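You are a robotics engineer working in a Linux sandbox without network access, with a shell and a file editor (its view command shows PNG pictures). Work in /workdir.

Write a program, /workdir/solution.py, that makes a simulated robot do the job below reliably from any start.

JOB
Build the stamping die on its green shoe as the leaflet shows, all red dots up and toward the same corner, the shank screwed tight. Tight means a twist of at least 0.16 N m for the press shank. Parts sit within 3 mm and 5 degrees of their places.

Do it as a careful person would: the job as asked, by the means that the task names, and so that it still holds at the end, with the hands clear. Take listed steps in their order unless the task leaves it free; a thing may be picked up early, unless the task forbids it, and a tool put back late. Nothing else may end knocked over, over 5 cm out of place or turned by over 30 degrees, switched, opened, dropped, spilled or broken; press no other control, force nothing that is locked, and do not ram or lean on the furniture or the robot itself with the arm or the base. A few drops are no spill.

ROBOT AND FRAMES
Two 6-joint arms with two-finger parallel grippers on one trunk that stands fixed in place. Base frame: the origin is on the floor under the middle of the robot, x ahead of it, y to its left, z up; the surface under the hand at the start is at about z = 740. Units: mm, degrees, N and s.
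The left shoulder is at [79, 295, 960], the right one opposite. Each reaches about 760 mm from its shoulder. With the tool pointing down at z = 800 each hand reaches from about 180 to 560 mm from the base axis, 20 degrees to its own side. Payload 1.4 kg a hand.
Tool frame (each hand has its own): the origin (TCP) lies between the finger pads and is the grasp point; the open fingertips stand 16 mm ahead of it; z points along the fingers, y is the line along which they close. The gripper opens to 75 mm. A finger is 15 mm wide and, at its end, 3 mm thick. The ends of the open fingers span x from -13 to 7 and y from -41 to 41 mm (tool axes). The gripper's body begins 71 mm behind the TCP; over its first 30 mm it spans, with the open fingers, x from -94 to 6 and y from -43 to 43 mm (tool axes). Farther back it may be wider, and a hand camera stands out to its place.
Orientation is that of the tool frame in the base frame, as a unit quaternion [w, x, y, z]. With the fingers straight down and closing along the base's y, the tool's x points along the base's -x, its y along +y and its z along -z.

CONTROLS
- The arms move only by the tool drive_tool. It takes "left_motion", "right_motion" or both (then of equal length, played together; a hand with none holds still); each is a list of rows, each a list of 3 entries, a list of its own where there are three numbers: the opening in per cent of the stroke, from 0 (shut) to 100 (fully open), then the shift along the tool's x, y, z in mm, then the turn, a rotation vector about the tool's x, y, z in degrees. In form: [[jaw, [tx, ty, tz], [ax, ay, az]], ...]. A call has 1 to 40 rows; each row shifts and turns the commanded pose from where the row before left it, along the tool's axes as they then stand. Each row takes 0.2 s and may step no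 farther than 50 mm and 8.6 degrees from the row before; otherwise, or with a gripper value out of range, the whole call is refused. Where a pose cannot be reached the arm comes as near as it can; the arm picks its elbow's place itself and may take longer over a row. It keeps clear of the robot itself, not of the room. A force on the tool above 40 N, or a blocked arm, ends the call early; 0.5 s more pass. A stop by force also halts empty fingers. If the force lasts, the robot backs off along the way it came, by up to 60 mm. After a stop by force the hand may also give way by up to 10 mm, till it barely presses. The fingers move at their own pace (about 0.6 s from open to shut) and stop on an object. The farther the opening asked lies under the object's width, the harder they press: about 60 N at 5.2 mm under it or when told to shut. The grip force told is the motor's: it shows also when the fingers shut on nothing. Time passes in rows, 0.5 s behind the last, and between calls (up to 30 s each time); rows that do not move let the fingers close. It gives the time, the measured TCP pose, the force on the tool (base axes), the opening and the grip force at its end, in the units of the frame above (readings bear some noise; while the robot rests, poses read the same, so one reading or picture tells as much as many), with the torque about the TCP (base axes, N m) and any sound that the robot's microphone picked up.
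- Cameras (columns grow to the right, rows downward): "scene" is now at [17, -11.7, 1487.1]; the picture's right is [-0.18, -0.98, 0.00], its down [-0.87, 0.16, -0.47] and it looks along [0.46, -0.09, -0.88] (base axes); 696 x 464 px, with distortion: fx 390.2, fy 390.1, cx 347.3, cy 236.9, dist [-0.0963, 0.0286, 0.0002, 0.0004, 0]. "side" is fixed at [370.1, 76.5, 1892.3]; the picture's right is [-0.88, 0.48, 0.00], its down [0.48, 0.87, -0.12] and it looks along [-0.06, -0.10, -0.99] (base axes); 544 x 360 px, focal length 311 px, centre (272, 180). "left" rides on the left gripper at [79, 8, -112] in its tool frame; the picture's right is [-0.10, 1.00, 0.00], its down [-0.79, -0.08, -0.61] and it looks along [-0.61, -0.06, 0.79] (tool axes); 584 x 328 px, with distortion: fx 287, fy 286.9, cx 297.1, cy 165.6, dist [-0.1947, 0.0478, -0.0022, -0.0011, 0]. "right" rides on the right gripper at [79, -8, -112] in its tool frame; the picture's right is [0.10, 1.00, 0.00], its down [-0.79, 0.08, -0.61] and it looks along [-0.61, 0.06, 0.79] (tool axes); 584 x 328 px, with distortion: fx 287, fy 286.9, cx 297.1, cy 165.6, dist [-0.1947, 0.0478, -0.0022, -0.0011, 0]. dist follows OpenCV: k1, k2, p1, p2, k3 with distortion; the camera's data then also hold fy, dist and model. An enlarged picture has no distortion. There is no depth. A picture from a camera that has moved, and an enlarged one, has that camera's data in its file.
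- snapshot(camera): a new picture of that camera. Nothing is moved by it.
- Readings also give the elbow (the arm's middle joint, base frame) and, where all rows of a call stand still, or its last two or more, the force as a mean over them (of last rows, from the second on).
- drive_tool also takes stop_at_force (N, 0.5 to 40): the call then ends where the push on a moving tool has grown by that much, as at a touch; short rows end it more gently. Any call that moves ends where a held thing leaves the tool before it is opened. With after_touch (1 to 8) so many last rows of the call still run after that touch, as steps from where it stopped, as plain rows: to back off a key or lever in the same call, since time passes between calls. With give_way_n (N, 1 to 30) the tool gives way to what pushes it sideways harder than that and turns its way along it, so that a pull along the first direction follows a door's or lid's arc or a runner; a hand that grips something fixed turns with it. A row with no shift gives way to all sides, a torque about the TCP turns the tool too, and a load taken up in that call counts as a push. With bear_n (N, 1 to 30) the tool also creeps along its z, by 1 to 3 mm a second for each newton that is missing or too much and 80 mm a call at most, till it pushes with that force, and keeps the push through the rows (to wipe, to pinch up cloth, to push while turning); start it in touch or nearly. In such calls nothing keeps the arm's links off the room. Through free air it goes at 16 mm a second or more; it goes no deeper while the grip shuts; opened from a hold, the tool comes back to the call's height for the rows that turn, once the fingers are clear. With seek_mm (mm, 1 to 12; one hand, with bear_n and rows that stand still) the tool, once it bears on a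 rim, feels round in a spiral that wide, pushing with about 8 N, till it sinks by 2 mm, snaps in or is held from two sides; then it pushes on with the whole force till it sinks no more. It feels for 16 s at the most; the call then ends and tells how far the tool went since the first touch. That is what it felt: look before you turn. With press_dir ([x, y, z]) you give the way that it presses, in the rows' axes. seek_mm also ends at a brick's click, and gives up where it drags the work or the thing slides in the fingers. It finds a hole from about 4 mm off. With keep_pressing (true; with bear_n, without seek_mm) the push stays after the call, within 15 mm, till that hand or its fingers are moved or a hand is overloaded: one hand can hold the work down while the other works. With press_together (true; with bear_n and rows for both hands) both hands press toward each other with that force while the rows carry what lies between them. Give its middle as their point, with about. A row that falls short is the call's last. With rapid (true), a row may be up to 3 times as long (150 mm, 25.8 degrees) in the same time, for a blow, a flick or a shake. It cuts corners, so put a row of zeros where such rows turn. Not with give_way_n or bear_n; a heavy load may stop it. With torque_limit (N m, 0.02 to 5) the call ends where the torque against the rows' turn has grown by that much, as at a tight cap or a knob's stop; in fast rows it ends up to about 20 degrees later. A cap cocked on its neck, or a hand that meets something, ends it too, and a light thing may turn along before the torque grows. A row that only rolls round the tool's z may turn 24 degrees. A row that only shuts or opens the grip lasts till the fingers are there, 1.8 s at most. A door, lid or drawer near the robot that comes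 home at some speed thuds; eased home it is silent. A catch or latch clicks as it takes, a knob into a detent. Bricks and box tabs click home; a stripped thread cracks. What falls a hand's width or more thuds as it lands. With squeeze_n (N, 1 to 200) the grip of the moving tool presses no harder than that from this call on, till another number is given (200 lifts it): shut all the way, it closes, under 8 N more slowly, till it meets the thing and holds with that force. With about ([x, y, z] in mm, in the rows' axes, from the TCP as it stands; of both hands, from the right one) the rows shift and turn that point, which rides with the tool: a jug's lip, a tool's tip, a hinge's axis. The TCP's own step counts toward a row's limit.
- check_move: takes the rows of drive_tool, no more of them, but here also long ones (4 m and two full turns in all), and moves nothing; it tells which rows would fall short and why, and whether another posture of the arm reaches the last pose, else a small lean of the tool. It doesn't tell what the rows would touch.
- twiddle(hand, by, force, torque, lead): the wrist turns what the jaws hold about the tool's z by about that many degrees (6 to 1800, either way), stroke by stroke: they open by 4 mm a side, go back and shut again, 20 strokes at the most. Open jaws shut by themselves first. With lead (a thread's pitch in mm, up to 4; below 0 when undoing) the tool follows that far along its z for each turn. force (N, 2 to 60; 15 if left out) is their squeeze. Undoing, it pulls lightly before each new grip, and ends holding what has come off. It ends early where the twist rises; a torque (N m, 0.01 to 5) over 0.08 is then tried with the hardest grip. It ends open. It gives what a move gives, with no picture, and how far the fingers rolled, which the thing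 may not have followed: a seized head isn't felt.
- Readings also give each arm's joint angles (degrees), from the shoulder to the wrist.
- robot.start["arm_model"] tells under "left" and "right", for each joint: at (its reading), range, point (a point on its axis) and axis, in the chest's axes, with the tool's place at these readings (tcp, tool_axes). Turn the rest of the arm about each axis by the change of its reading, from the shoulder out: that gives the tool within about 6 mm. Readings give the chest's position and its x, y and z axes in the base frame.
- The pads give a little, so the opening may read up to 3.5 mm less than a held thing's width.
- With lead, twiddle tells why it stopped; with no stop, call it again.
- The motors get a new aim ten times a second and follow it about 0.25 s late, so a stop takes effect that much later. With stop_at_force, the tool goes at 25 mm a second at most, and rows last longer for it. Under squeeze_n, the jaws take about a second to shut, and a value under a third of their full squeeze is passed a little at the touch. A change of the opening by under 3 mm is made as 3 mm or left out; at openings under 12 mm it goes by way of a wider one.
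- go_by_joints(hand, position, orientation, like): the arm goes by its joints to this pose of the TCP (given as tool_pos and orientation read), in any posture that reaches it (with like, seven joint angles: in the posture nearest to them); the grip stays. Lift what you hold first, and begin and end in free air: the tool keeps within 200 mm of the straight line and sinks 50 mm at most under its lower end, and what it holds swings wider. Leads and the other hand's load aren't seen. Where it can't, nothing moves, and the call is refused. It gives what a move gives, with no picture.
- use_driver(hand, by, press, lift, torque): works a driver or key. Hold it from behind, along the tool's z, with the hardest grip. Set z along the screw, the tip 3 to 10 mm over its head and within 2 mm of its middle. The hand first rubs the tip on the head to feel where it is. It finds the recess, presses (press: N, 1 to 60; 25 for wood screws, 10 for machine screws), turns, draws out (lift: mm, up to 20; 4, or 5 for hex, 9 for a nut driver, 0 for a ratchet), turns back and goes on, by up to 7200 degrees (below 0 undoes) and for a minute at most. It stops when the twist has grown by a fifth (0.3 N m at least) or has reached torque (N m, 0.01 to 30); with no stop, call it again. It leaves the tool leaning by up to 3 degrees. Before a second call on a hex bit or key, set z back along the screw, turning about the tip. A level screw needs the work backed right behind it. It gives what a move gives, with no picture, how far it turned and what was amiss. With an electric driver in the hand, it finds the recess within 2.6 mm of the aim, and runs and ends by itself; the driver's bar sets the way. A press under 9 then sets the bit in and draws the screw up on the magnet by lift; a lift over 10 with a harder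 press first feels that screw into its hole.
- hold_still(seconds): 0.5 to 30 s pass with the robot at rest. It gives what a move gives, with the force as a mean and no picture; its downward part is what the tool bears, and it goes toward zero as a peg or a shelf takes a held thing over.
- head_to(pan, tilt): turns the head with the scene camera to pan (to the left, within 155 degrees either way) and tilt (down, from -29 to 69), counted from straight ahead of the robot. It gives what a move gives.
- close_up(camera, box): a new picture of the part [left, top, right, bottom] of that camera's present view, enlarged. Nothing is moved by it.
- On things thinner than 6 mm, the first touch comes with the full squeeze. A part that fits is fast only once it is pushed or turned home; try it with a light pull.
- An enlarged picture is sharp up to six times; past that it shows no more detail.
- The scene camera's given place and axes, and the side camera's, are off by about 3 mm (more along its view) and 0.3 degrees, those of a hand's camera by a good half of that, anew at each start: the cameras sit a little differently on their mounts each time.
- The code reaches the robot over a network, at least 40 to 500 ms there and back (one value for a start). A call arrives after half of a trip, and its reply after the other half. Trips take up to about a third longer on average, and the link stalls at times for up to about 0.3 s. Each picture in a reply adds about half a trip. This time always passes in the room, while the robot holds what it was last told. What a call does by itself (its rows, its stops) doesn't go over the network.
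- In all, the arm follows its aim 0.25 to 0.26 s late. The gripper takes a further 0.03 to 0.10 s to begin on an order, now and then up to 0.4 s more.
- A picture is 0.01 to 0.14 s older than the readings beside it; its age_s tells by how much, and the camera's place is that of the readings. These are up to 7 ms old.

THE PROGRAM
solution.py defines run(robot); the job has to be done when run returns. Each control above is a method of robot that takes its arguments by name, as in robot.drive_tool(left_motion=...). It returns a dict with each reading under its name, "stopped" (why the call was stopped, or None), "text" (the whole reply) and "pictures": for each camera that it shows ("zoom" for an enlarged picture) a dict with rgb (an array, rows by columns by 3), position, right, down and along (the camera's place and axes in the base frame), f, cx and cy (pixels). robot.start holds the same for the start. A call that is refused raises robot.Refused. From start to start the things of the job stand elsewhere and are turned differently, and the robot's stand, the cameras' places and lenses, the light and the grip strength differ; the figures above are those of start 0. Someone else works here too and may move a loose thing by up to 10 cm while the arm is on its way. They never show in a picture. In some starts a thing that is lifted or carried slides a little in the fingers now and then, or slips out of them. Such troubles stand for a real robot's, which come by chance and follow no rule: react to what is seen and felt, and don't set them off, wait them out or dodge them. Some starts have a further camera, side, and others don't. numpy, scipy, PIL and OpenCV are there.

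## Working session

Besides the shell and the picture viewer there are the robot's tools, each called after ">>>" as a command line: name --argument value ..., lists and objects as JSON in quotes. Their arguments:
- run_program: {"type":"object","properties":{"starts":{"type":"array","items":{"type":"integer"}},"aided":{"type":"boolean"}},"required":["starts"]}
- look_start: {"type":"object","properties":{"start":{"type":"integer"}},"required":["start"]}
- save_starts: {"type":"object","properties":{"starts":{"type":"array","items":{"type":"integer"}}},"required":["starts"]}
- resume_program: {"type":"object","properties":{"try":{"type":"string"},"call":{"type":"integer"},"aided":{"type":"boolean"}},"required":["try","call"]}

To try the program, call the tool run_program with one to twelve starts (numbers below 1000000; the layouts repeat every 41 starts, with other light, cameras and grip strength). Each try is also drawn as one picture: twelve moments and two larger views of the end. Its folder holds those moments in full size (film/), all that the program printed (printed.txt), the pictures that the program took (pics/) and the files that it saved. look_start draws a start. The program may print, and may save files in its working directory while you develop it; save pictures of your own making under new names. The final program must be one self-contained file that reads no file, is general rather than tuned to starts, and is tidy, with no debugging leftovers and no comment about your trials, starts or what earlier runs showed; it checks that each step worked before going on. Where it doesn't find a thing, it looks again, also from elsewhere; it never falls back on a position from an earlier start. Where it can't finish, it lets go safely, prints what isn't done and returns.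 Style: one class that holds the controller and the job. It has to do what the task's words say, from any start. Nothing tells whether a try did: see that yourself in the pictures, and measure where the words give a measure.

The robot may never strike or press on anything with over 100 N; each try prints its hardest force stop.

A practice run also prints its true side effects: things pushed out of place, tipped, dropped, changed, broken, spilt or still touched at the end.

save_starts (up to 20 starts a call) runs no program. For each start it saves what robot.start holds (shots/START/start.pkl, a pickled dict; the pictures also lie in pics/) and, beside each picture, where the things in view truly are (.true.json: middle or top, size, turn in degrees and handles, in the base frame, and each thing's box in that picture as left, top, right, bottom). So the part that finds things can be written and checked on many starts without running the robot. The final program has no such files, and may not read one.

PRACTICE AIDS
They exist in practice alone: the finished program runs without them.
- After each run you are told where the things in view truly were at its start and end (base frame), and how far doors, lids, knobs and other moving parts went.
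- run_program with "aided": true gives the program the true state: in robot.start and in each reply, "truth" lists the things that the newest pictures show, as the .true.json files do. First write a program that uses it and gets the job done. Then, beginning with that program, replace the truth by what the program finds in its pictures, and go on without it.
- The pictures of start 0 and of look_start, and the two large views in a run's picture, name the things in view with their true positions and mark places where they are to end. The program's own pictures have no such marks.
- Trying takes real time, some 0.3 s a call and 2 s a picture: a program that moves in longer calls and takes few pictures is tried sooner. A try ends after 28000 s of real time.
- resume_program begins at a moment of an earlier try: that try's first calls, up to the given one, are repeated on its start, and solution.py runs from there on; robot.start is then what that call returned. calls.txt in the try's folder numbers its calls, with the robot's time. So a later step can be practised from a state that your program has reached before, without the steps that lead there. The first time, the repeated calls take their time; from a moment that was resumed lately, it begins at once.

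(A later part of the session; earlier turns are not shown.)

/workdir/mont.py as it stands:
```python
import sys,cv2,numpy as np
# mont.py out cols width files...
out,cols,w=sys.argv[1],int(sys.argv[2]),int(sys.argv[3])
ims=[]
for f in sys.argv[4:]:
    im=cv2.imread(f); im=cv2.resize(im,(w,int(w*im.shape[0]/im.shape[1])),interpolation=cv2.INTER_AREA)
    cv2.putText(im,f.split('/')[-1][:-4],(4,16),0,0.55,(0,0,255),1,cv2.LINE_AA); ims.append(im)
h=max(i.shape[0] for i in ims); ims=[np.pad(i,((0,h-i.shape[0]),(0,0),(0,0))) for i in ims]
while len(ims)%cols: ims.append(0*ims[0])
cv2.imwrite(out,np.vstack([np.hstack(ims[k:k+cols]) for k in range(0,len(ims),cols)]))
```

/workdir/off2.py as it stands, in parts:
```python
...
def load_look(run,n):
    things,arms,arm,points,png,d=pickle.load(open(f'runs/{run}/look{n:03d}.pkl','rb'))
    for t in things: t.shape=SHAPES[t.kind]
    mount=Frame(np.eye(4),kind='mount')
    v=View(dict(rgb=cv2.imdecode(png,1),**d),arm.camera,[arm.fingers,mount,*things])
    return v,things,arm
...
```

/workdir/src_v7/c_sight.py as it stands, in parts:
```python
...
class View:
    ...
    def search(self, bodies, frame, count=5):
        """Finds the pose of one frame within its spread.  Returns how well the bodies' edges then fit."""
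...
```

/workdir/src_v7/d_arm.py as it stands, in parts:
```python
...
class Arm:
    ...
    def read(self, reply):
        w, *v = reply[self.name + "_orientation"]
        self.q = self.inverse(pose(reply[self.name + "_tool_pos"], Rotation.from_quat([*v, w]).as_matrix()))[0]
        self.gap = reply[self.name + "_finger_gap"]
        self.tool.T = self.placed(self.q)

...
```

View /workdir/v/m.png

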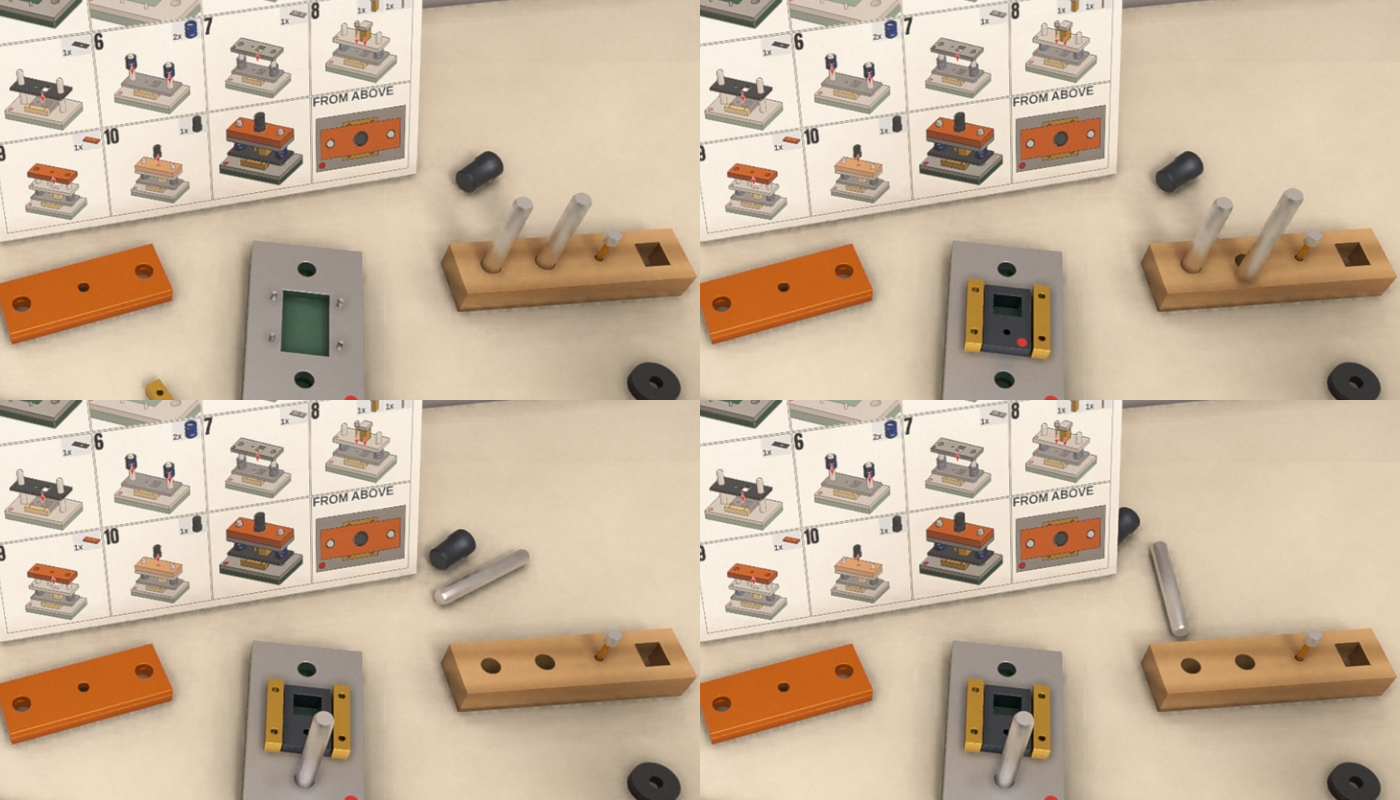

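```bash
cd /workdir && cat src/c_sight.py
```

```text
# ---------------------------------------------------------------------------------- sight

ON_TABLE = spread((4, 4, 0.2), (0.05, 0.05, 3))
ASKEW = spread(4, 5)
GRID_STEP = 5
GRID = np.stack(np.meshgrid(np.arange(130, 1000, GRID_STEP), np.arange(-800, 470, GRID_STEP), TABLE + 2), -1)[:, :, 0]


class Frame:
    """A pose within a parent frame (the base frame if None), the covariance of it, and the body there."""

    def __init__(self, T, parent=None, cov=None, kind=None):
        self.T, self.parent, self.cov, self.kind = T, parent, cov, kind
        self.shape = SHAPES.get(kind)
        self.seat = None                    # where in its parent it is expected
        self.place = None                   # the hole or seat that it was last in or over
        self.built_in = False
        self.askew = False                  # whether it leans on other things or lies on them
        self.last_seen = None               # where it was when it got lost
        self.refuted = []                   # the poses at which a closer look didn't find it

    def put(self, parent, T, cov):
        self.parent, self.T, self.seat, self.cov = parent, T, T, cov

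    def world(self):
        return self.T if self.parent is None else self.parent.world() @ self.T

    def rides_on(self, other):
        return self is other or (self.parent is not None and self.parent.rides_on(other))

    def corners(self, margin=0):
        return apply(self.world(), list(itertools.product(*zip(self.shape.low - margin, self.shape.high + margin))))

    def middle(self):
        return apply(self.world(), self.shape.middle)

    def distance(self, points):
        return self.shape.distance(apply(inv(self.world()), points))

    def extent(self):
        corners = self.corners()
        return corners.min(0), corners.max(0)

    def is_near(self, T):
        """Whether a pose has the body in about the same place, with its axis about the same way."""
        return norm(apply(T, self.shape.middle) - self.middle()) < 12 and abs(T[:3, 2] @ self.world()[:3, 2]) > 0.95

    def jacobian(self, points):
        """How base-frame points that ride on this frame move with its shift and turn: n x 3 x 6."""
        R = np.eye(3) if self.parent is None else self.parent.world()[:3, :3]
        arms = points - self.world()[:3, 3]
        swing = np.cross(R.T[None], arms[:, None]).transpose(0, 2, 1)
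        return np.concatenate([np.broadcast_to(R, swing.shape), swing], 2)


class Place(Frame):
    """The seat of a part in or on a host, and how far the part goes in from its first touch."""

    def __init__(self, kind, host, seat, depth):
        super().__init__(pose(seat), host, kind=kind)
        self.depth, self.taken = depth, False
        self.covered = self.shape.is_plate  # whether the part, held over it, hides it from the hand
        self.nudge = np.zeros(3)            # how far beside its measured position it is felt for

    def world(self):
        return pose(self.nudge) @ super().world()

    def error(self, part):
        return offset(self.world(), part.world())

    def is_under(self, part):
        """Whether the part stands upright in this place or over it."""
        error = self.error(part)
        return norm(error[:2]) < 5 and norm(error[3:5]) < 20 * DEG

    def holds_fast(self, part):
        """Whether the part is in so deep that it can't swing aside."""
        return self.is_under(part) and self.error(part)[2] < self.depth - 12

    def foot_height(self, part):
        """How high over the seat the part's foot is, at its higher end."""
        error = self.error(part)
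        return error[2] + norm(error[3:5]) * 0.38 * self.shape.sizes[0]

    def root(self):
        return self.parent.parent or self.parent


class View:
    """An enlarged picture, which has no distortion, and the frame of its camera."""

    def __init__(self, picture, camera, blockers):
        self.camera, self.blockers = camera, blockers
        self.f, self.centre = picture["f"], np.array([picture["cx"], picture["cy"]])
        self.rgb = picture["rgb"]
        self.size = np.array(self.rgb.shape[1::-1])
        self.image = cv2.GaussianBlur(self.rgb.astype(np.float32), (0, 0), 0.9)
        shown = cv2.dilate(self.rgb.max(2), np.ones((5, 5)))
        self.filled = cv2.erode(shown, np.ones((11, 11)), borderValue=0) > 0
        self.edge_maps = {}

    def project(self, points):
        local = apply(inv(self.camera.world()), points)
        return self.f * local[:, :2] / np.maximum(local[:, 2:], 1e-3) + self.centre, local

    def pixel(self, points):
        """The rows and the columns at which points show; the picture's rim for those outside."""
        return tuple(np.clip(self.project(points)[0].round(), 0, self.size - 1).astype(int).T[::-1])

    def visible(self, points, bodies):
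        index = np.flatnonzero(self.filled[self.pixel(points)])
        eye = self.camera.world()[:3, 3]
        for body in dict.fromkeys([*self.blockers, *bodies]):
            T = inv(body.world())
            index = index[~body.shape.hides(apply(T, eye), apply(T, points[index]))]
        return index

    def contour(self, body):
        T = body.world()
        points, tangents = body.shape.contour(apply(inv(T), self.camera.world()[:3, 3]))
        return apply(T, points), tangents @ T[:3, :3].T

    def visible_edges(self, bodies):
        """For each body, the indices of its edge samples that are in sight."""
        points = [self.contour(body)[0] for body in bodies]
        index = self.visible(np.vstack(points), bodies)
        ends = np.cumsum([0] + [len(p) for p in points])
        return {body: index[(index >= a) & (index < b)] - a for body, a, b in zip(bodies, ends, ends[1:])}

    def samples(self, seen, free):
        """Pixels and normals of edge samples, and how the pixels move with the free frames."""
        R = self.camera.world()[:3, :3]
        out = []
        for body, index in seen.items():
            points, tangents = (a[index] for a in self.contour(body))
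            pixels, local = self.project(points)
            normals = np.cross(local, tangents @ R)[:, :2]
            normals /= np.linalg.norm(normals, axis=1, keepdims=True) + 1e-9
            depth = local[:, 2, None, None]
            flow = (R.T[None, :2] - local[:, :2, None] / depth * R.T[2]) * self.f / depth
            J = np.zeros((len(index), 2, 6 * len(free)))
            for k, frame in enumerate(free):
                sign = body.rides_on(frame) - self.camera.rides_on(frame)
                if sign:
                    J[..., 6 * k:6 * k + 6] = sign * flow @ frame.jacobian(points)
            out.append((pixels, normals, J))
        return [np.concatenate(column) for column in zip(*out)]

    def edges_near(self, pixels, normals, width, count=4):
        """The offsets and strengths of the strongest edges across each sample."""
        steps = np.arange(-width - 2, width + 3)
        profile = 0
        for aside in (-1.5, 0, 1.5):
            at = (pixels + aside * normals[:, ::-1] * [-1, 1])[:, None] + steps[:, None] * normals[:, None]
            profile = profile + cv2.remap(self.image, at.astype(np.float32), None, cv2.INTER_LINEAR,
                                          borderMode=cv2.BORDER_REPLICATE) / 3
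        slope = np.linalg.norm(profile[:, 2:] - profile[:, :-2], axis=2) / 2
        a, b, c = slope[:, :-2], slope[:, 1:-1], slope[:, 2:]
        strengths = np.where((b >= a) & (b > c), b, 0)
        offsets = steps[2:-2] + np.clip(0.5 * (a - c) / np.minimum(a - 2 * b + c, -1e-6), -1, 1)
        best = np.argsort(-strengths, axis=1)[:, :count]
        strengths = np.take_along_axis(strengths, best, 1)
        return np.take_along_axis(offsets, best, 1), strengths ** 2 / (strengths ** 2 + 3.0 ** 2)

    def edge_map(self, step):
        """For eight directions, how near each pixel of a picture reduced by `step` lies to such an edge."""
        if 1 not in self.edge_maps:
            gx, gy = (cv2.Sobel(self.image, -1, *d) / 8 for d in ((1, 0), (0, 1)))
            xx, yy, xy = (gx * gx).sum(2), (gy * gy).sum(2), (gx * gy).sum(2)
            power = np.hypot(xx - yy, 2 * xy)
            angle = np.arctan2(2 * xy, xx - yy)
            strength = power / (power + 3.5 ** 2)
            self.edge_maps[1] = [strength * np.clip(np.cos(angle - k * np.pi / 4), 0, 1) ** 3 for k in range(8)]
        key = ("reduced", step)
        if key not in self.edge_maps:
            maps = [cv2.dilate(m, np.ones((step | 1, step | 1)))[::step, ::step] for m in self.edge_maps[1]]
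            self.edge_maps[key] = np.pad([cv2.GaussianBlur(m, (0, 0), 0.8) for m in maps], ((0, 0), (1, 1), (1, 1)))
        return self.edge_maps[key]

    def support(self, seen):
        """The share of the edge samples that lie on an edge of the picture."""
        if sum(map(len, seen.values())) < 8:
            return 0.0
        pixels, normals, _ = self.samples(seen, [])
        offsets, weights = self.edges_near(pixels, normals, 3)
        return float((weights * np.exp(-(offsets / 1.6) ** 2)).max(1).mean())

    def refine(self, seen, free, prior, widths):
        """Moves the free frames till the edges meet the picture's.  Returns what the picture tells of them."""
        stiffness = np.zeros((6 * len(free),) * 2)
        for k, frame in enumerate(free):
            stiffness[6 * k:6 * k + 6, 6 * k:6 * k + 6] = np.linalg.inv(frame.cov)
        information = 0 * stiffness
        if sum(map(len, seen.values())) < 8:
            return information
        for width in widths:
            pixels, normals, J = self.samples(seen, free)
            J = np.einsum("ni,nij->nj", normals, J)
            offsets, weights = self.edges_near(pixels, normals, width)
            pull = stiffness @ np.concatenate([offset(frame.T, T) for frame, T in zip(free, prior)])
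            step = np.zeros(len(pull))
            for sigma in np.geomspace(width / 2.2, max(0.7, width / 5), 4):
                likely = weights * np.exp(-0.5 * ((offsets - (J @ step)[:, None]) / sigma) ** 2)
                likely /= (likely.sum(1, keepdims=True) + 0.15) * (1.5 * sigma) ** 2
                information = (J * likely.sum(1)[:, None]).T @ J
                step = np.linalg.solve(information + stiffness, J.T @ (likely * offsets).sum(1) + pull)
            for k, frame in enumerate(free):
                frame.T = moved(frame.T, step[6 * k:6 * k + 6])
        return information

    def guesses(self, seen, frame, count, budget=40000):
        """Tries a grid of poses over the frame's spread; returns the best distinct ones and the grid's step."""
        pixels, normals, J = self.samples(seen, [frame])
        keep = np.linspace(0, len(pixels) - 1, min(len(pixels), 130)).astype(int)
        root = np.linalg.cholesky(frame.cov)
        pixels, normals, J = pixels[keep], normals[keep], J[keep] @ root
        _, reach, modes = np.linalg.svd(np.einsum("ni,nij->nj", normals, J) / np.sqrt(len(keep)), full_matrices=False)
        step = 2
        while np.prod(2 * np.floor(2.8 * reach / step + 0.4) + 1) > 3 * budget:
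            step += 1
        counts = (2.8 * reach / step + 0.4).astype(int)
        ticks = [np.arange(-n, n + 1) * step / max(r, 1e-6) for r, n in zip(reach, counts)]
        grid = np.stack(np.meshgrid(*ticks, indexing="ij"), -1).reshape(-1, 6)
        grid = grid[(grid ** 2).sum(1) < 3.3 ** 2]
        maps = self.edge_map(step)
        plane = np.round(np.arctan2(normals[:, 1], normals[:, 0]) / np.pi * 8).astype(np.int32) % 8
        motion, trials = (J @ modes.T / step).astype(np.float32), grid.astype(np.float32)
        column, row = (np.clip(trials @ motion[:, a].T + (pixels[:, a] / step + 1.5).astype(np.float32),
                               0, maps.shape[2 - a] - 1).astype(np.int32) for a in (0, 1))
        scores = maps.ravel()[(plane * maps.shape[1] + row) * maps.shape[2] + column].mean(1)
        scores -= 0.004 * (grid ** 2).sum(1)
        found = []
        while len(found) < count and scores.max() > -1:
            best = np.argmax(scores)
            found.append((float(scores[best]), moved(frame.T, root @ modes.T @ grid[best])))
            scores[np.linalg.norm((grid - grid[best]) * reach, axis=1) < 2.1 * step] = -1
        return found, step

    def search(self, bodies, frame, count=5):
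        """Finds the pose of one frame within its spread.  Returns how well the bodies' edges then fit."""
        prior = frame.T
        seen = self.visible_edges(bodies)
        if sum(map(len, seen.values())) < 12:
            return 0.0
        found, step = self.guesses(seen, frame, count)
        results = []
        for _, frame.T in found:
            self.refine(seen, [frame], [prior], (2 * step + 2, step + 2, 4))
            seen_now = self.visible_edges(bodies)
            self.refine(seen_now, [frame], [prior], (4, 3))
            away = offset(prior, frame.T)
            support = self.support(seen_now)
            results.append((support - 0.003 * away @ np.linalg.solve(frame.cov, away), support, frame.T))
        _, support, frame.T = max(results, key=lambda result: result[0])
        return support

    def shortlist(self, bodies, poses, count):
        """Of many rough poses of the first body, the few that look best, each moved to its best guess."""
        root, ranked = bodies[0], []
        for root.T in poses:
            seen = self.visible_edges(bodies)
            if sum(map(len, seen.values())) > 25:
                score, root.T = self.guesses(seen, root, 1, 2500)[0][0]
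                ranked.append((score * (0.4 + self.agreement(bodies)), root.T))
        return [T for _, T in sorted(ranked, key=lambda guess: -guess[0])[:count]]

    def search_among(self, body, poses):
        """Finds a body near one of many poses.  Returns how well its edges then fit."""
        fits = [(0.0, body.T)]
        for body.T in self.shortlist([body], poses, 6):
            fits.append((self.search([body], body, 2), body.T))
        support, body.T = max(fits, key=lambda fit: fit[0])
        return support

    def tints(self, points):
        return np.log(self.image[self.pixel(points)] + 4) @ np.array([[1 / 3, 1, 0], [1 / 3, -1, 1], [1 / 3, 0, -1]])

    def table_tint(self):
        """The table's colour in this picture: that of the yellowish part of all that is in sight at its level."""
        points = GRID[::2, ::2].reshape(-1, 3)
        tints = self.tints(points[self.visible(points, [])])
        if len(tints) < 10:
            return np.array([5.1, 0.08, 0.12])
        tint = tints[np.argsort(tints[:, 1] + tints[:, 2])[len(tints) * 7 // 10]]
        for _ in range(3):
            tint = np.median(tints[np.abs(tints - tint)[:, 1:].max(1) < 0.045], 0)
        return tint

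    def likeness(self, points, colours):
        """How much the picture has these colours at these points."""
        means, spreads = np.moveaxis([COLOURS[colour] for colour in colours], 1, 0)
        return np.exp(-0.25 * (((self.tints(points) - self.table_tint - means) / spreads) ** 2).sum(1) ** 2)

    def agreement(self, bodies):
        """How well the picture has the first body's colours, each colour counting alike."""
        points, colours = (np.array(column) for column in zip(*bodies[0].shape.spots))
        points = apply(bodies[0].world(), points)
        rays = self.camera.world()[:3, 3] - points
        index = self.visible(points + 3 * rays / np.linalg.norm(rays, axis=1, keepdims=True), bodies)
        if not len(index):
            return 0.0
        alike = self.likeness(points[index], colours[index])
        return float(np.mean([alike[colours[index] == colour].mean() for colour in set(colours[index])]))

    def lacks_dot(self, body):
        """Whether the body's red dot should be in sight, but isn't there."""
        points = apply(body.world(), np.reshape([p for p, colour in body.shape.spots if colour == "red"], (-1, 3)))
        points = points[self.visible(points, [body])]
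        return len(points) > 2 and self.tints(points)[:, 1].max() < 0.4

    def shows_holes(self, bar):
        """Whether a bar's holes show where they should: over 0 if so, under 0 if not, and 0 if that can't be told."""
        ray = apply(inv(bar.world()), self.camera.world()[:3, 3]) - bar.shape.middle
        index = self.visible_edges([bar])[bar]
        index = index[(np.abs(bar.shape.edges[index, :2]) < bar.shape.high[:2] - 1).all(1)]
        return self.support({bar: index}) - 0.25 if abs(ray[2]) > 0.3 * norm(ray) and len(index) > 8 else 0

    def corrects_roll(self, bar):
        """Turns a square bar onto its next face if its holes show better so.  Tells whether it did."""
        T, holes = bar.T, self.shows_holes(bar)
        rolls = [T @ turn(X, angle * DEG, bar.shape.middle) for angle in (90, -90)]
        bar.T = max(rolls, key=lambda rolled: rolled[2, 2])
        if self.shows_holes(bar) > holes + 0.15:
            return True
        bar.T = T
        return False

    def share_in_sight(self, bodies):
        """How much of the first body's near side is in the picture and not hidden by something else."""
        T, points = inv(bodies[0].world()), self.contour(bodies[0])[0]
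        facing = ~bodies[0].shape.hides(apply(T, self.camera.world()[:3, 3]), apply(T, points))
        return len(self.visible(points, bodies[:1])) / facing.sum()

    def confirm(self, bodies, count=2):
        """Fits bodies that ride on the first of them.  Tells how sure it is that they are there."""
        support = self.search(bodies, bodies[0], count)
        low, high = bodies[0].extent()
        ring = GRID[((GRID > low - 16) & (GRID < high + 16))[..., :2].all(2)]
        ring = ring[np.abs(bodies[0].distance(ring) - 11) < 5]
        ring = ring[self.visible(ring, bodies)]
        bare = 1 if bodies[0].askew else self.likeness(ring, ["shade"]).mean() if len(ring) else 0
        return (support * (0.5 + 0.5 * self.agreement(bodies)) * min(1.0, 0.3 + bare)
                * min(1.0, 0.2 + self.share_in_sight(bodies)))

    def best_fit(self, bodies, guesses):
        """Puts the first body at the best fit near any of these poses, and tells how good that is."""
        root = bodies[0]
        fits = [(0.0, root.T)]
        for root.T in guesses:
            score = self.confirm(bodies) - 0.1 * min(2, sum(map(root.is_near, root.refuted)))
            if not self.mistakes(root):
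                fits.append((score, root.T))
        score, root.T = max(fits, key=lambda fit: fit[0])
        return score

    def mistakes(self, body):
        """Whether a body's middle lies within a known thing, or just in front of its twin."""
        sight_line = self.toward_eye(body.middle(), np.linspace(TABLE, body.middle()[2], 30)[:, None])
        return any(other.distance(sight_line if other.kind == body.kind else sight_line[-1:]).min() < 0
                   for other in self.blockers if other is not body)

    def seeds(self, body, count):
        """The places on the table's level where a patch of the body's colours shows: with table round it, or, if
        the body is askew, beside or in front of known things of other colours."""
        def blurred(index, values, width):
            layer = np.zeros(len(points), np.float32)
            layer[index] = values
            return cv2.GaussianBlur(layer.reshape(GRID.shape[:2]), (0, 0), width / GRID_STEP)

        points, colours = GRID.reshape(-1, 3), body.shape.colours()
        size = np.sqrt(np.sort(body.shape.sizes)[1:].prod())
        index = free = self.visible(points, [])
        setting = blurred(free, self.likeness(points[free], ["table"]), size / 2 + 10)
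        if body.askew:
            sparse = copy.copy(self)
            sparse.blockers = [other for other in self.blockers
                               if other.kind not in HOSTS or other.shape.colours() & colours - {"red"}]
            index = sparse.visible(points, [])
            setting = np.minimum(5 * blurred(np.setdiff1d(index, free), 1, size / 2 + 10), 1)
        rows, columns = self.pixel(points[index])
        busy = self.edge_map(8).max(0)[rows // 8 + 1, columns // 8 + 1]
        alike = np.max([self.likeness(points[index], [colour]) for colour in colours], 0)
        patches = blurred(index, busy * alike, size / 3.5) * np.sqrt(setting)
        peaks = (patches > 0.03) & (patches == cv2.dilate(patches, np.ones((int(size / GRID_STEP) | 1,) * 2)))
        return GRID[peaks][np.argsort(-patches[peaks])[:count]]

    def toward_eye(self, points, heights):
        """The points at these heights that show where the given ones do."""
        eye = self.camera.world()[:3, 3]
        return points + (eye - points) * (heights - points[..., 2:]) / (eye[2] - points[..., 2:])

    def locate(self, bodies, tilt, doubt):
        """Looks all over the table for the first body, resting so, with the others on it.  Puts it where it
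        fits best and tells how well."""
        root = bodies[0]
        root.T = way = root.shape.resting(tilt)
        reach = root.shape.sizes.max() / 9 + 4
        root.askew, root.cov = False, spread((reach, reach, 0.1), (0.05, 0.05, 4))
        places = self.toward_eye(self.seeds(root, 5), root.middle()[2])
        yaws = np.arange(0, 1 if root.shape.is_round() and abs(way[2, 2]) > 0.9 else 360, 15) * DEG
        guesses = self.shortlist(bodies, [pose(p * [1, 1, 0], rot(Z * yaw)) @ way for p in places for yaw in yaws], 6)
        root.cov = ON_TABLE + doubt
        score = self.best_fit(bodies, guesses)
        root.T = root.shape.fallen(root.T, tilt)
        return score

    def relief(self):
        """How high the known things stand over each point of the grid."""
        tops = np.full(GRID.shape[:2], TABLE)
        for body in self.blockers:
            inside = body.distance(GRID * [1, 1, 0] + Z * body.middle()[2]) < 0
            tops[inside] = np.maximum(tops[inside], body.extent()[1][2])
        return tops

    def landing(self, body, point, R, relief):
        """The pose, turned so, in which a body that shows at this point lies on the table or on known things."""
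        middles = self.toward_eye(point, TABLE + np.arange(160, 0, -3)[:, None])
        points = middles[:, None] + (body.shape.edges[::4, :3] - body.shape.middle) @ R.T
        cells = (points[..., :2] - GRID[0, 0, :2]) / GRID_STEP + 0.5
        cells = np.clip(cells, 0, np.array(relief.shape[::-1]) - 1).astype(int)
        sunk = (points[..., 2] < relief[cells[..., 1], cells[..., 0]]).mean(1)
        stuck = (sunk > 0.2) | (points[..., 2].min(1) < TABLE + 2)
        return pose(middles[np.argmax(np.r_[stuck[1:], True])], R) @ pose(-body.shape.middle)

    def locate_askew(self, body):
        """Looks for a body that leans or lies on known things.  Puts it where it fits best and tells how well."""
        body.askew, relief = True, self.relief()
        reach = body.shape.sizes.max() / 9 + 3
        body.cov = spread((reach, reach, 0.1), 6)
        rotations = body.shape.any_turns(max(60, *map(norm, WAYS[body.kind])))
        poses = [self.landing(body, seed, R, relief) for seed in self.seeds(body, 3) for R in rotations]
        guesses = self.shortlist([body], poses, 20)
        body.cov = spread((4, 4, 0.1), 7)
        self.best_fit([body], guesses)
        return self.best_fit([body], [self.landing(body, body.middle(), body.T[:3, :3], relief)])
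```

```bash
cd /workdir && cat off2.py; cat src/a_geometry.py; cat t_reg.py; cat t_70.py
```

```text
from devb import *
import glob,re
def load_look(run,n):
    things,arms,arm,points,png,d=pickle.load(open(f'runs/{run}/look{n:03d}.pkl','rb'))
    for t in things: t.shape=SHAPES[t.kind]
    mount=Frame(np.eye(4),kind='mount')
    v=View(dict(rgb=cv2.imdecode(png,1),**d),arm.camera,[arm.fingers,mount,*things])
    return v,things,arm
def load_over(run,state,over):
    b=Dev.__new__(Dev); restore(b,f'{run}/state{state}.pkl'); b.note=lambda *a:print(*a)
    rgb=np.ascontiguousarray(cv2.imread(f'runs/{run}/over{over}.png')[...,::-1])
    return b,View(dict(rgb=rgb,f=1000,cx=1000,cy=620),Frame(b.head),[b.mount,*b.things])
"""Builds the stamping die on its shoe.

The head camera finds the parts.  Each is then picked up and set in its seat under the hand's own
camera, which measures the held part and the die in one picture by fitting their edges.
Units: mm, N, s; angles in radians unless a name or a call says degrees.  Poses are 4x4 matrices.
"""
import copy
import functools
import itertools
from types import SimpleNamespace

import cv2
import numpy as np
from scipy.linalg import block_diag
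from scipy.spatial import ConvexHull
from scipy.spatial.transform import Rotation

DEG = np.pi / 180
TABLE = 740.0
X, Y, Z = np.eye(3)


# ---------------------------------------------------------------------------------- poses

def rot(vector):
    return cv2.Rodrigues(np.asarray(vector, float))[0]


def rotvec(R):
    return Rotation.from_matrix(R).as_rotvec()


def pose(p=(0, 0, 0), R=np.eye(3)):
    T = np.eye(4)
    T[:3, :3], T[:3, 3] = R, p
    return T


def turn(axis, angle, about=(0, 0, 0)):
    R = rot(np.multiply(axis, angle))
    return pose(about - R @ about, R)


def inv(T):
    return np.linalg.inv(T)


def apply(T, points):
    return np.asarray(points) @ np.swapaxes(T[..., :3, :3], -1, -2) + (T[:3, 3] if T.ndim == 2 else T[:, None, :3, 3])


def offset(A, B):
    """The shift and the turn that lead from pose A to pose B, in their parent's axes."""
    return np.r_[B[:3, 3] - A[:3, 3], rotvec(B[:3, :3] @ A[:3, :3].T)]


def moved(T, step):
    return pose(T[:3, 3] + step[:3], rot(step[3:]) @ T[:3, :3])


def raised(T, height):
    return pose((0, 0, height)) @ T


def norm(v):
    return float(np.linalg.norm(v))


def unit(v):
    return v / norm(v)


def spread(shift, degrees):
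    """The covariance of a pose, from its standard deviations along and about the three axes."""
    return np.diag(np.r_[np.broadcast_to(shift, 3), np.broadcast_to(degrees, 3) * DEG] ** 2 + 1e-10)


from off2 import *
import sys,os
from multiprocessing import Pool
def one(d):
    run=os.path.basename(d)
    sts=sorted(int(re.search(r'state(\d+)',f).group(1)) for f in glob.glob(d+'/state*.pkl'))
    ovs=sorted(int(re.search(r'over(\d+)',f).group(1)) for f in glob.glob(d+'/over*.png'))
    st=[s for s in sts if s>=ovs[0]][0]
    b,v=load_over(run,st,ovs[0])
    ref=[(t.kind,t.middle()) for t in b.things if t.parent is None]
    scores=[]
    b.note=lambda *a: scores.append((a[1],a[2]))
    b.missing,b.things=b.things+b.missing,[]
    v.blockers=[b.mount]
    b.seek(v,0,[t for t in b.missing if not t.place],plain=True)
    bad=[(t.kind,t.middle()) for t in b.things if t.parent is None and min([norm(p-t.middle()) for k,p in ref if k==t.kind]+[999])>12]
    return run,' '.join(f'{k[:3]}{s:.2f}'.replace('0.','') for k,s in scores),bad,[t.kind for t in b.missing]
with Pool(8) as p:
    for r in p.imap(one,sorted(glob.glob('runs/039_*')+glob.glob('runs/043_*')+glob.glob('runs/045_*'))): print(*r)
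from off2 import *
for n in [160,165,169,176,177,181,185,189,193,205,215,230,240,250,255]:
    try: v,things,arm=load_look('045_start70',n)
    except Exception as e: print(n,e); continue
    out=[]
    for t in things:
        if t.kind in('punch plate','stripper') and t.built_in: out.append(t.kind+f6(offset(t.seat,t.T))+' seat '+f6(offset(np.eye(4),t.seat)))
    print(n,*out[:1])
```

```bash
cd /workdir && for d in runs/05[013]_*; do echo "$(basename $d): $(grep SETBACK $d/log.txt | awk '{$1="";$2="";print}' | uniq -c | tr -s ' ' | tr '\n' ';' | cut -c1-420)"; done; sed -n 188,200p runs/053_start140/log.txt | cut -c1-170; python3 mont.py v/m.png 3 500 runs/053_start140/look0{43,45,46}.jpg runs/053_start140/look199.jpg; ls runs/053_start140/look0[45]*.jpg
```

```text
050_start47:  2 the guide isn't where it was; 2 the spring slipped out of the fingers; 1 the punch plate slipped out of the fingers; 1 the square punch slipped out of the fingers;
050_start50:  1 the spring slipped out of the fingers; 1 the punch plate slipped out of the fingers;
050_start51: 
050_start56: 
050_start58: 
050_start67:  1 the guide isn't where it was;
050_start83:  1 the punch plate slipped out of the fingers;
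050_start86:  1 the hand met something at the square punch;
050_start90:  1 the top plate isn't where it was; 1 the shank slipped out of the fingers;
050_start94:  1 the pillar isn't down in its place; 1 the stripper isn't where it was; 1 the shank slipped out of the fingers;
051_start103:  1 the pillar slid in the fingers;
051_start125:  1 the guide isn't where it was;
051_start126: 
051_start128:  1 the guide isn't where it was;
051_start134: 
051_start136:  2 the spring isn't where it was;
051_start41:  1 the stripper slipped out of the fingers;
051_start48: 
051_start59:  1 the insert isn't where it was;
051_start60: 
051_start96: 
051_start98:  1 the spring isn't where it was;
053_start102:  2 the guide slipped out of the fingers; 1 the guide lies on another face;
053_start105:  1 the top plate slipped out of the fingers;
053_start109:  1 the stripper isn't where it was; 1 the stripper slipped out of the fingers;
053_start110:  1 the pillar doesn't go down; 1 the spring isn't where it was;
053_start111:  1 the spring slipped out of the fingers;
053_start112:  1 the guide slipped out of the fingers; 1 the punch plate slipped out of the fingers; 1 the top plate slipped out of the fingers;
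053_start129:  1 the guide isn't where it was;
053_start131: 
053_start132: 
053_start135: 
053_start138: 
053_start140:  1 the pillar slipped out of the fingers; 3 the pillar isn't where it was; 1 the shank isn't where it was; 2 the shank can't be reached; 1 the shank isn't where it was; 26 the shank can't be reached;
 231.7 seek askew pillar 0.31 [ 290.03 -514.01  796.42] [-0.2  -0.41  0.89]
 238.4    . r 22 miss [-0.71 -1.63 0.46 | -0.35 0.20 0.19] F [-0.6, -1.6, 0.2] Tz -0.02 gap 74.80 0.10 
 245.8    . l 33 miss [-0.18 -0.55 1.43 | -0.20 -0.11 0.26] F [0.6, 0.2, 0.0] Tz 0.02 gap 75.00 0.10 
 245.8   look 52 stripper [0.69 0.69 0.64] f 307 rel [-9.79 -2.94 -17.67 | -1.88 -3.18 -0.80] 
 248.4    . l 8 miss [-0.42 0.43 -0.95 | 0.32 0.02 -0.34] F [-2.4, 1.4, 0.2] Tz -0.03 gap 75.00 0.10 
 248.4   look 53 punch plate [0.75 0.75 0.99] f 439 rel [-2.43 5.10 9.84 | -1.99 -3.02 -3.71] 
 251.5    . l 10 miss [-0.25 -1.61 -0.26 | -0.42 0.09 0.23] F [0.3, -0.5, -0.2] Tz -0.01 gap 75.00 0.10 
 251.5 seek pillar 0.28 [329.15 135.82 748.  ] [-0.17 -0.99  0.  ]
 251.5 seek askew pillar 0.61 [302.69 136.73 797.23] [0.03 0.5  0.86]
 260.3    . l 27 miss [0.52 0.69 0.05 | 0.28 -0.17 -0.33] F [-1.2, 0.4, -0.8] Tz -0.01 gap 75.00 0.00 
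 260.3   look 55 pillar [0.54 0.54 0.36] f 316 rel [-24.21 1.07 19.44 | -5.60 -12.02 -0.99] 
 260.3 MARK pillar 160
 260.3 plan pillar 0.27 None None
runs/053_start140/look040.jpg
runs/053_start140/look041.jpg
runs/053_start140/look042.jpg
runs/053_start140/look043.jpg
runs/053_start140/look045.jpg
runs/053_start140/look047.jpg
runs/053_start140/look052.jpg
runs/053_start140/look053.jpg
runs/053_start140/look055.jpg
runs/053_start140/look056.jpg
runs/053_start140/look057.jpg
runs/053_start140/look058.jpg
runs/053_start140/look059.jpg[ WARN:0@0.016] global loadsave.cpp:275 findDecoder imread_('runs/053_start140/look046.jpg'): can't open/read file: check file path/integrity
Traceback (most recent call last):
  File "/workdir/mont.py", line 6, in <module>
    im=cv2.imread(f); im=cv2.resize(im,(w,int(w*im.shape[0]/im.shape[1])),interpolation=cv2.INTER_AREA)
                                                ^^^^^^^^
AttributeError: 'NoneType' object has no attribute 'shape'
```

```bash
cd /workdir && python3 - <<'E'
from off2 import *
v,_,_=load_look('053_start140',44); cv2.imwrite('v/l44.jpg',v.rgb[...,::-1])
E
python3 mont.py v/m.png 2 700 runs/053_start140/look043.jpg v/l44.jpg runs/053_start140/look055.jpg runs/053_start140/look199.jpg
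```

```text
(no output)
```

View /workdir/v/m.png

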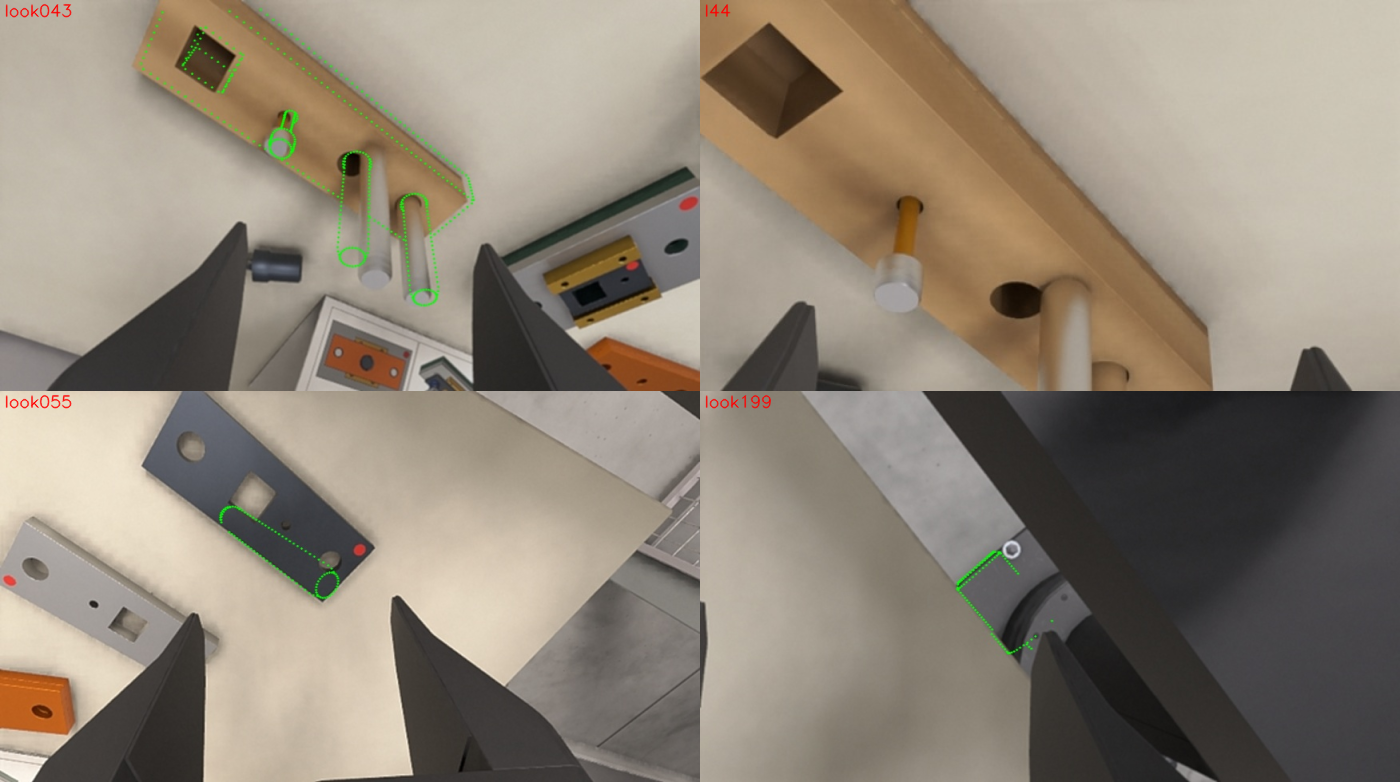

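```bash
cd /workdir && python3 - <<'E'
import glob,re
for f in sorted(glob.glob('runs/0[45]*/log.txt')):
    L=open(f).read().split('\n')
    for i,l in enumerate(L):
        m=re.search(r'seek askew ([a-z ]+) (0\.\d+) (.*)',l)
        if m and float(m.group(2))>0.54:
            nxt=[x for x in L[i+1:i+40] if re.search(r'look \d+ '+m.group(1),x) or 'SETBACK' in x or 'hold' in x][:4]
            print(f[5:-8],m.group(1),m.group(2),m.group(3)[:24],'|',' ; '.join(re.sub(r' f \d+.*?\] ?',' ',x[7:].strip())[:48] for x in nxt))
E
```

```text
046_start69 spring 0.69 [ 559.42 -309.98  761.79 | look 112 spring [0.81 0.81 0.62]  ; look 113 spring [0.76 0.76 0.99]  ; look 114 spring [0.71 0.71 0.91]  ; look 115 spring [0.66 0.66 0.8 ] 
047_start62 spring 0.65 [ 537.86 -194.78  759.02 | look 118 spring [0.46 0.46 0.1 ] FAILED ; SETBACK the spring isn't where it was ; look 119 spring [0.41 0.41 0.  ] FAILED ; SETBACK the spring isn't where it was
047_start62 spring 0.63 [ 515.33 -186.77  785.87 | look 119 spring [0.41 0.41 0.  ] FAILED ; SETBACK the spring isn't where it was ; look 120 spring [0.51 0.51 0.33]  ; look 121 spring [0.74 0.74 0.7 ] 
047_start62 spring 0.58 [ 534.76 -193.97  758.99 | look 120 spring [0.51 0.51 0.33]  ; look 121 spring [0.74 0.74 0.7 ]  ; look 122 spring [0.72 0.72 0.57]  ; look 123 spring [0.67 0.67 0.07] 
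047_start62 spring 0.66 [ 444.26 -150.01  827.97 | look 135 spring [0.7  0.7  0.77]  ; look 136 spring [0.68 0.68 0.76]  ; SETBACK the spring can't be reached ; look 137 spring [0.72 0.72 0.96] 
048_start62 spring 0.58 [ 534.75 -193.97  759.   | look 119 spring [0.45 0.45 0.11] FAILED ; SETBACK the spring isn't where it was ; look 121 spring [0.48 0.48 0.21] FAILED ; SETBACK the spring isn't where it was
048_start62 spring 0.58 [ 538.8  -195.01  758.79 | look 121 spring [0.48 0.48 0.21] FAILED ; SETBACK the spring isn't where it was ; look 123 spring [0.5  0.5  0.54]  ; look 124 spring [0.41 0.41 0.32] FAILED
048_start62 spring 0.55 [ 536.18 -194.51  758.97 | look 123 spring [0.5  0.5  0.54]  ; look 124 spring [0.41 0.41 0.32] FAILED ; SETBACK the spring isn't where it was
048_start62 spring 0.57 [ 534.77 -193.97  758.99 | look 151 spring [0.48 0.48 0.34] FAILED ; SETBACK the spring isn't where it was ; look 153 spring [0.55 0.55 0.41]  ; look 154 spring [0.54 0.54 0.47] 
048_start62 spring 0.59 [ 538.56 -195.    759.02 | look 153 spring [0.55 0.55 0.41]  ; look 154 spring [0.54 0.54 0.47]  ; look 155 spring [0.5  0.5  0.56] FAILED ; SETBACK the spring isn't where it was
048_start62 spring 0.56 [ 536.18 -194.49  759.02 | look 157 spring [0.51 0.51 0.41]  ; look 158 spring [0.42 0.42 0.85] FAILED ; SETBACK the spring isn't where it was ; look 160 spring [0.46 0.46 0.  ] FAILED
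048_start62 spring 0.60 [ 535.95 -193.94  763.9  | look 160 spring [0.46 0.46 0.  ] FAILED ; SETBACK the spring isn't where it was
048_start62 spring 0.58 [ 534.76 -193.97  759.   | look 174 spring [0.54 0.54 0.43]  ; look 175 spring [0.42 0.42 0.52] FAILED ; SETBACK the spring isn't where it was ; look 177 spring [0.47 0.47 0.01] FAILED
048_start62 spring 0.55 [ 531.91 -193.46  761.63 | look 177 spring [0.47 0.47 0.01] FAILED ; SETBACK the spring isn't where it was ; look 179 spring [0.76 0.76 0.72]  ; look 180 spring [0.46 0.46 0.31] FAILED
048_start62 spring 0.62 [ 532.75 -193.33  762.   | look 179 spring [0.76 0.76 0.72]  ; look 180 spring [0.46 0.46 0.31] FAILED ; SETBACK the spring isn't where it was ; look 182 spring [0.49 0.49 0.22] FAILED
048_start62 spring 0.55 [ 537.8  -194.75  759.   | look 182 spring [0.49 0.49 0.22] FAILED ; SETBACK the spring isn't where it was
048_start62 spring 0.55 [ 537.86 -194.74  759.04 | look 196 spring [0.43 0.43 0.09] FAILED ; SETBACK the spring isn't where it was ; look 198 spring [0.56 0.56 0.33]  ; look 199 spring [0.5  0.5  0.43] FAILED
048_start62 spring 0.59 [ 538.58 -195.    759.02 | look 198 spring [0.56 0.56 0.33]  ; look 199 spring [0.5  0.5  0.43] FAILED ; SETBACK the spring isn't where it was ; look 201 spring [0.44 0.44 0.1 ] FAILED
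048_start62 spring 0.58 [ 534.77 -193.98  759.   | look 201 spring [0.44 0.44 0.1 ] FAILED ; SETBACK the spring isn't where it was
048_start62 spring 0.55 [ 537.81 -194.75  759.02 | look 215 spring [0.52 0.52 0.41]  ; look 216 spring [0.36 0.36 0.63] FAILED ; SETBACK the spring isn't where it was ; look 218 spring [0.45 0.45 0.22] FAILED
048_start62 spring 0.59 [ 534.93 -194.05  758.99 | look 218 spring [0.45 0.45 0.22] FAILED ; SETBACK the spring isn't where it was ; look 220 spring [0.74 0.74 0.25]  ; look 221 spring [0.78 0.78 0.43] 
053_start140 pillar 0.55 [ 452.11 -202.5   778.07 | look 45 pillar [0.59 0.59 0.03]  ; SETBACK the pillar isn't where it was ; look 47 pillar [0.34 0.34 0.65] FAILED ; SETBACK the pillar isn't where it was
053_start140 pillar 0.60 [ 445.94 -200.72  778.28 | look 47 pillar [0.34 0.34 0.65] FAILED ; SETBACK the pillar isn't where it was ; look 55 pillar [0.54 0.54 0.36]  ; look 56 pillar [0.73 0.83 0.37] 
053_start140 pillar 0.61 [302.69 136.73 797.23] [ | look 55 pillar [0.54 0.54 0.36]  ; look 56 pillar [0.73 0.83 0.37]  ; look 57 pillar [0.84 0.84 0.35]  ; look 58 pillar [0.64 0.65 0.5 ] 
```

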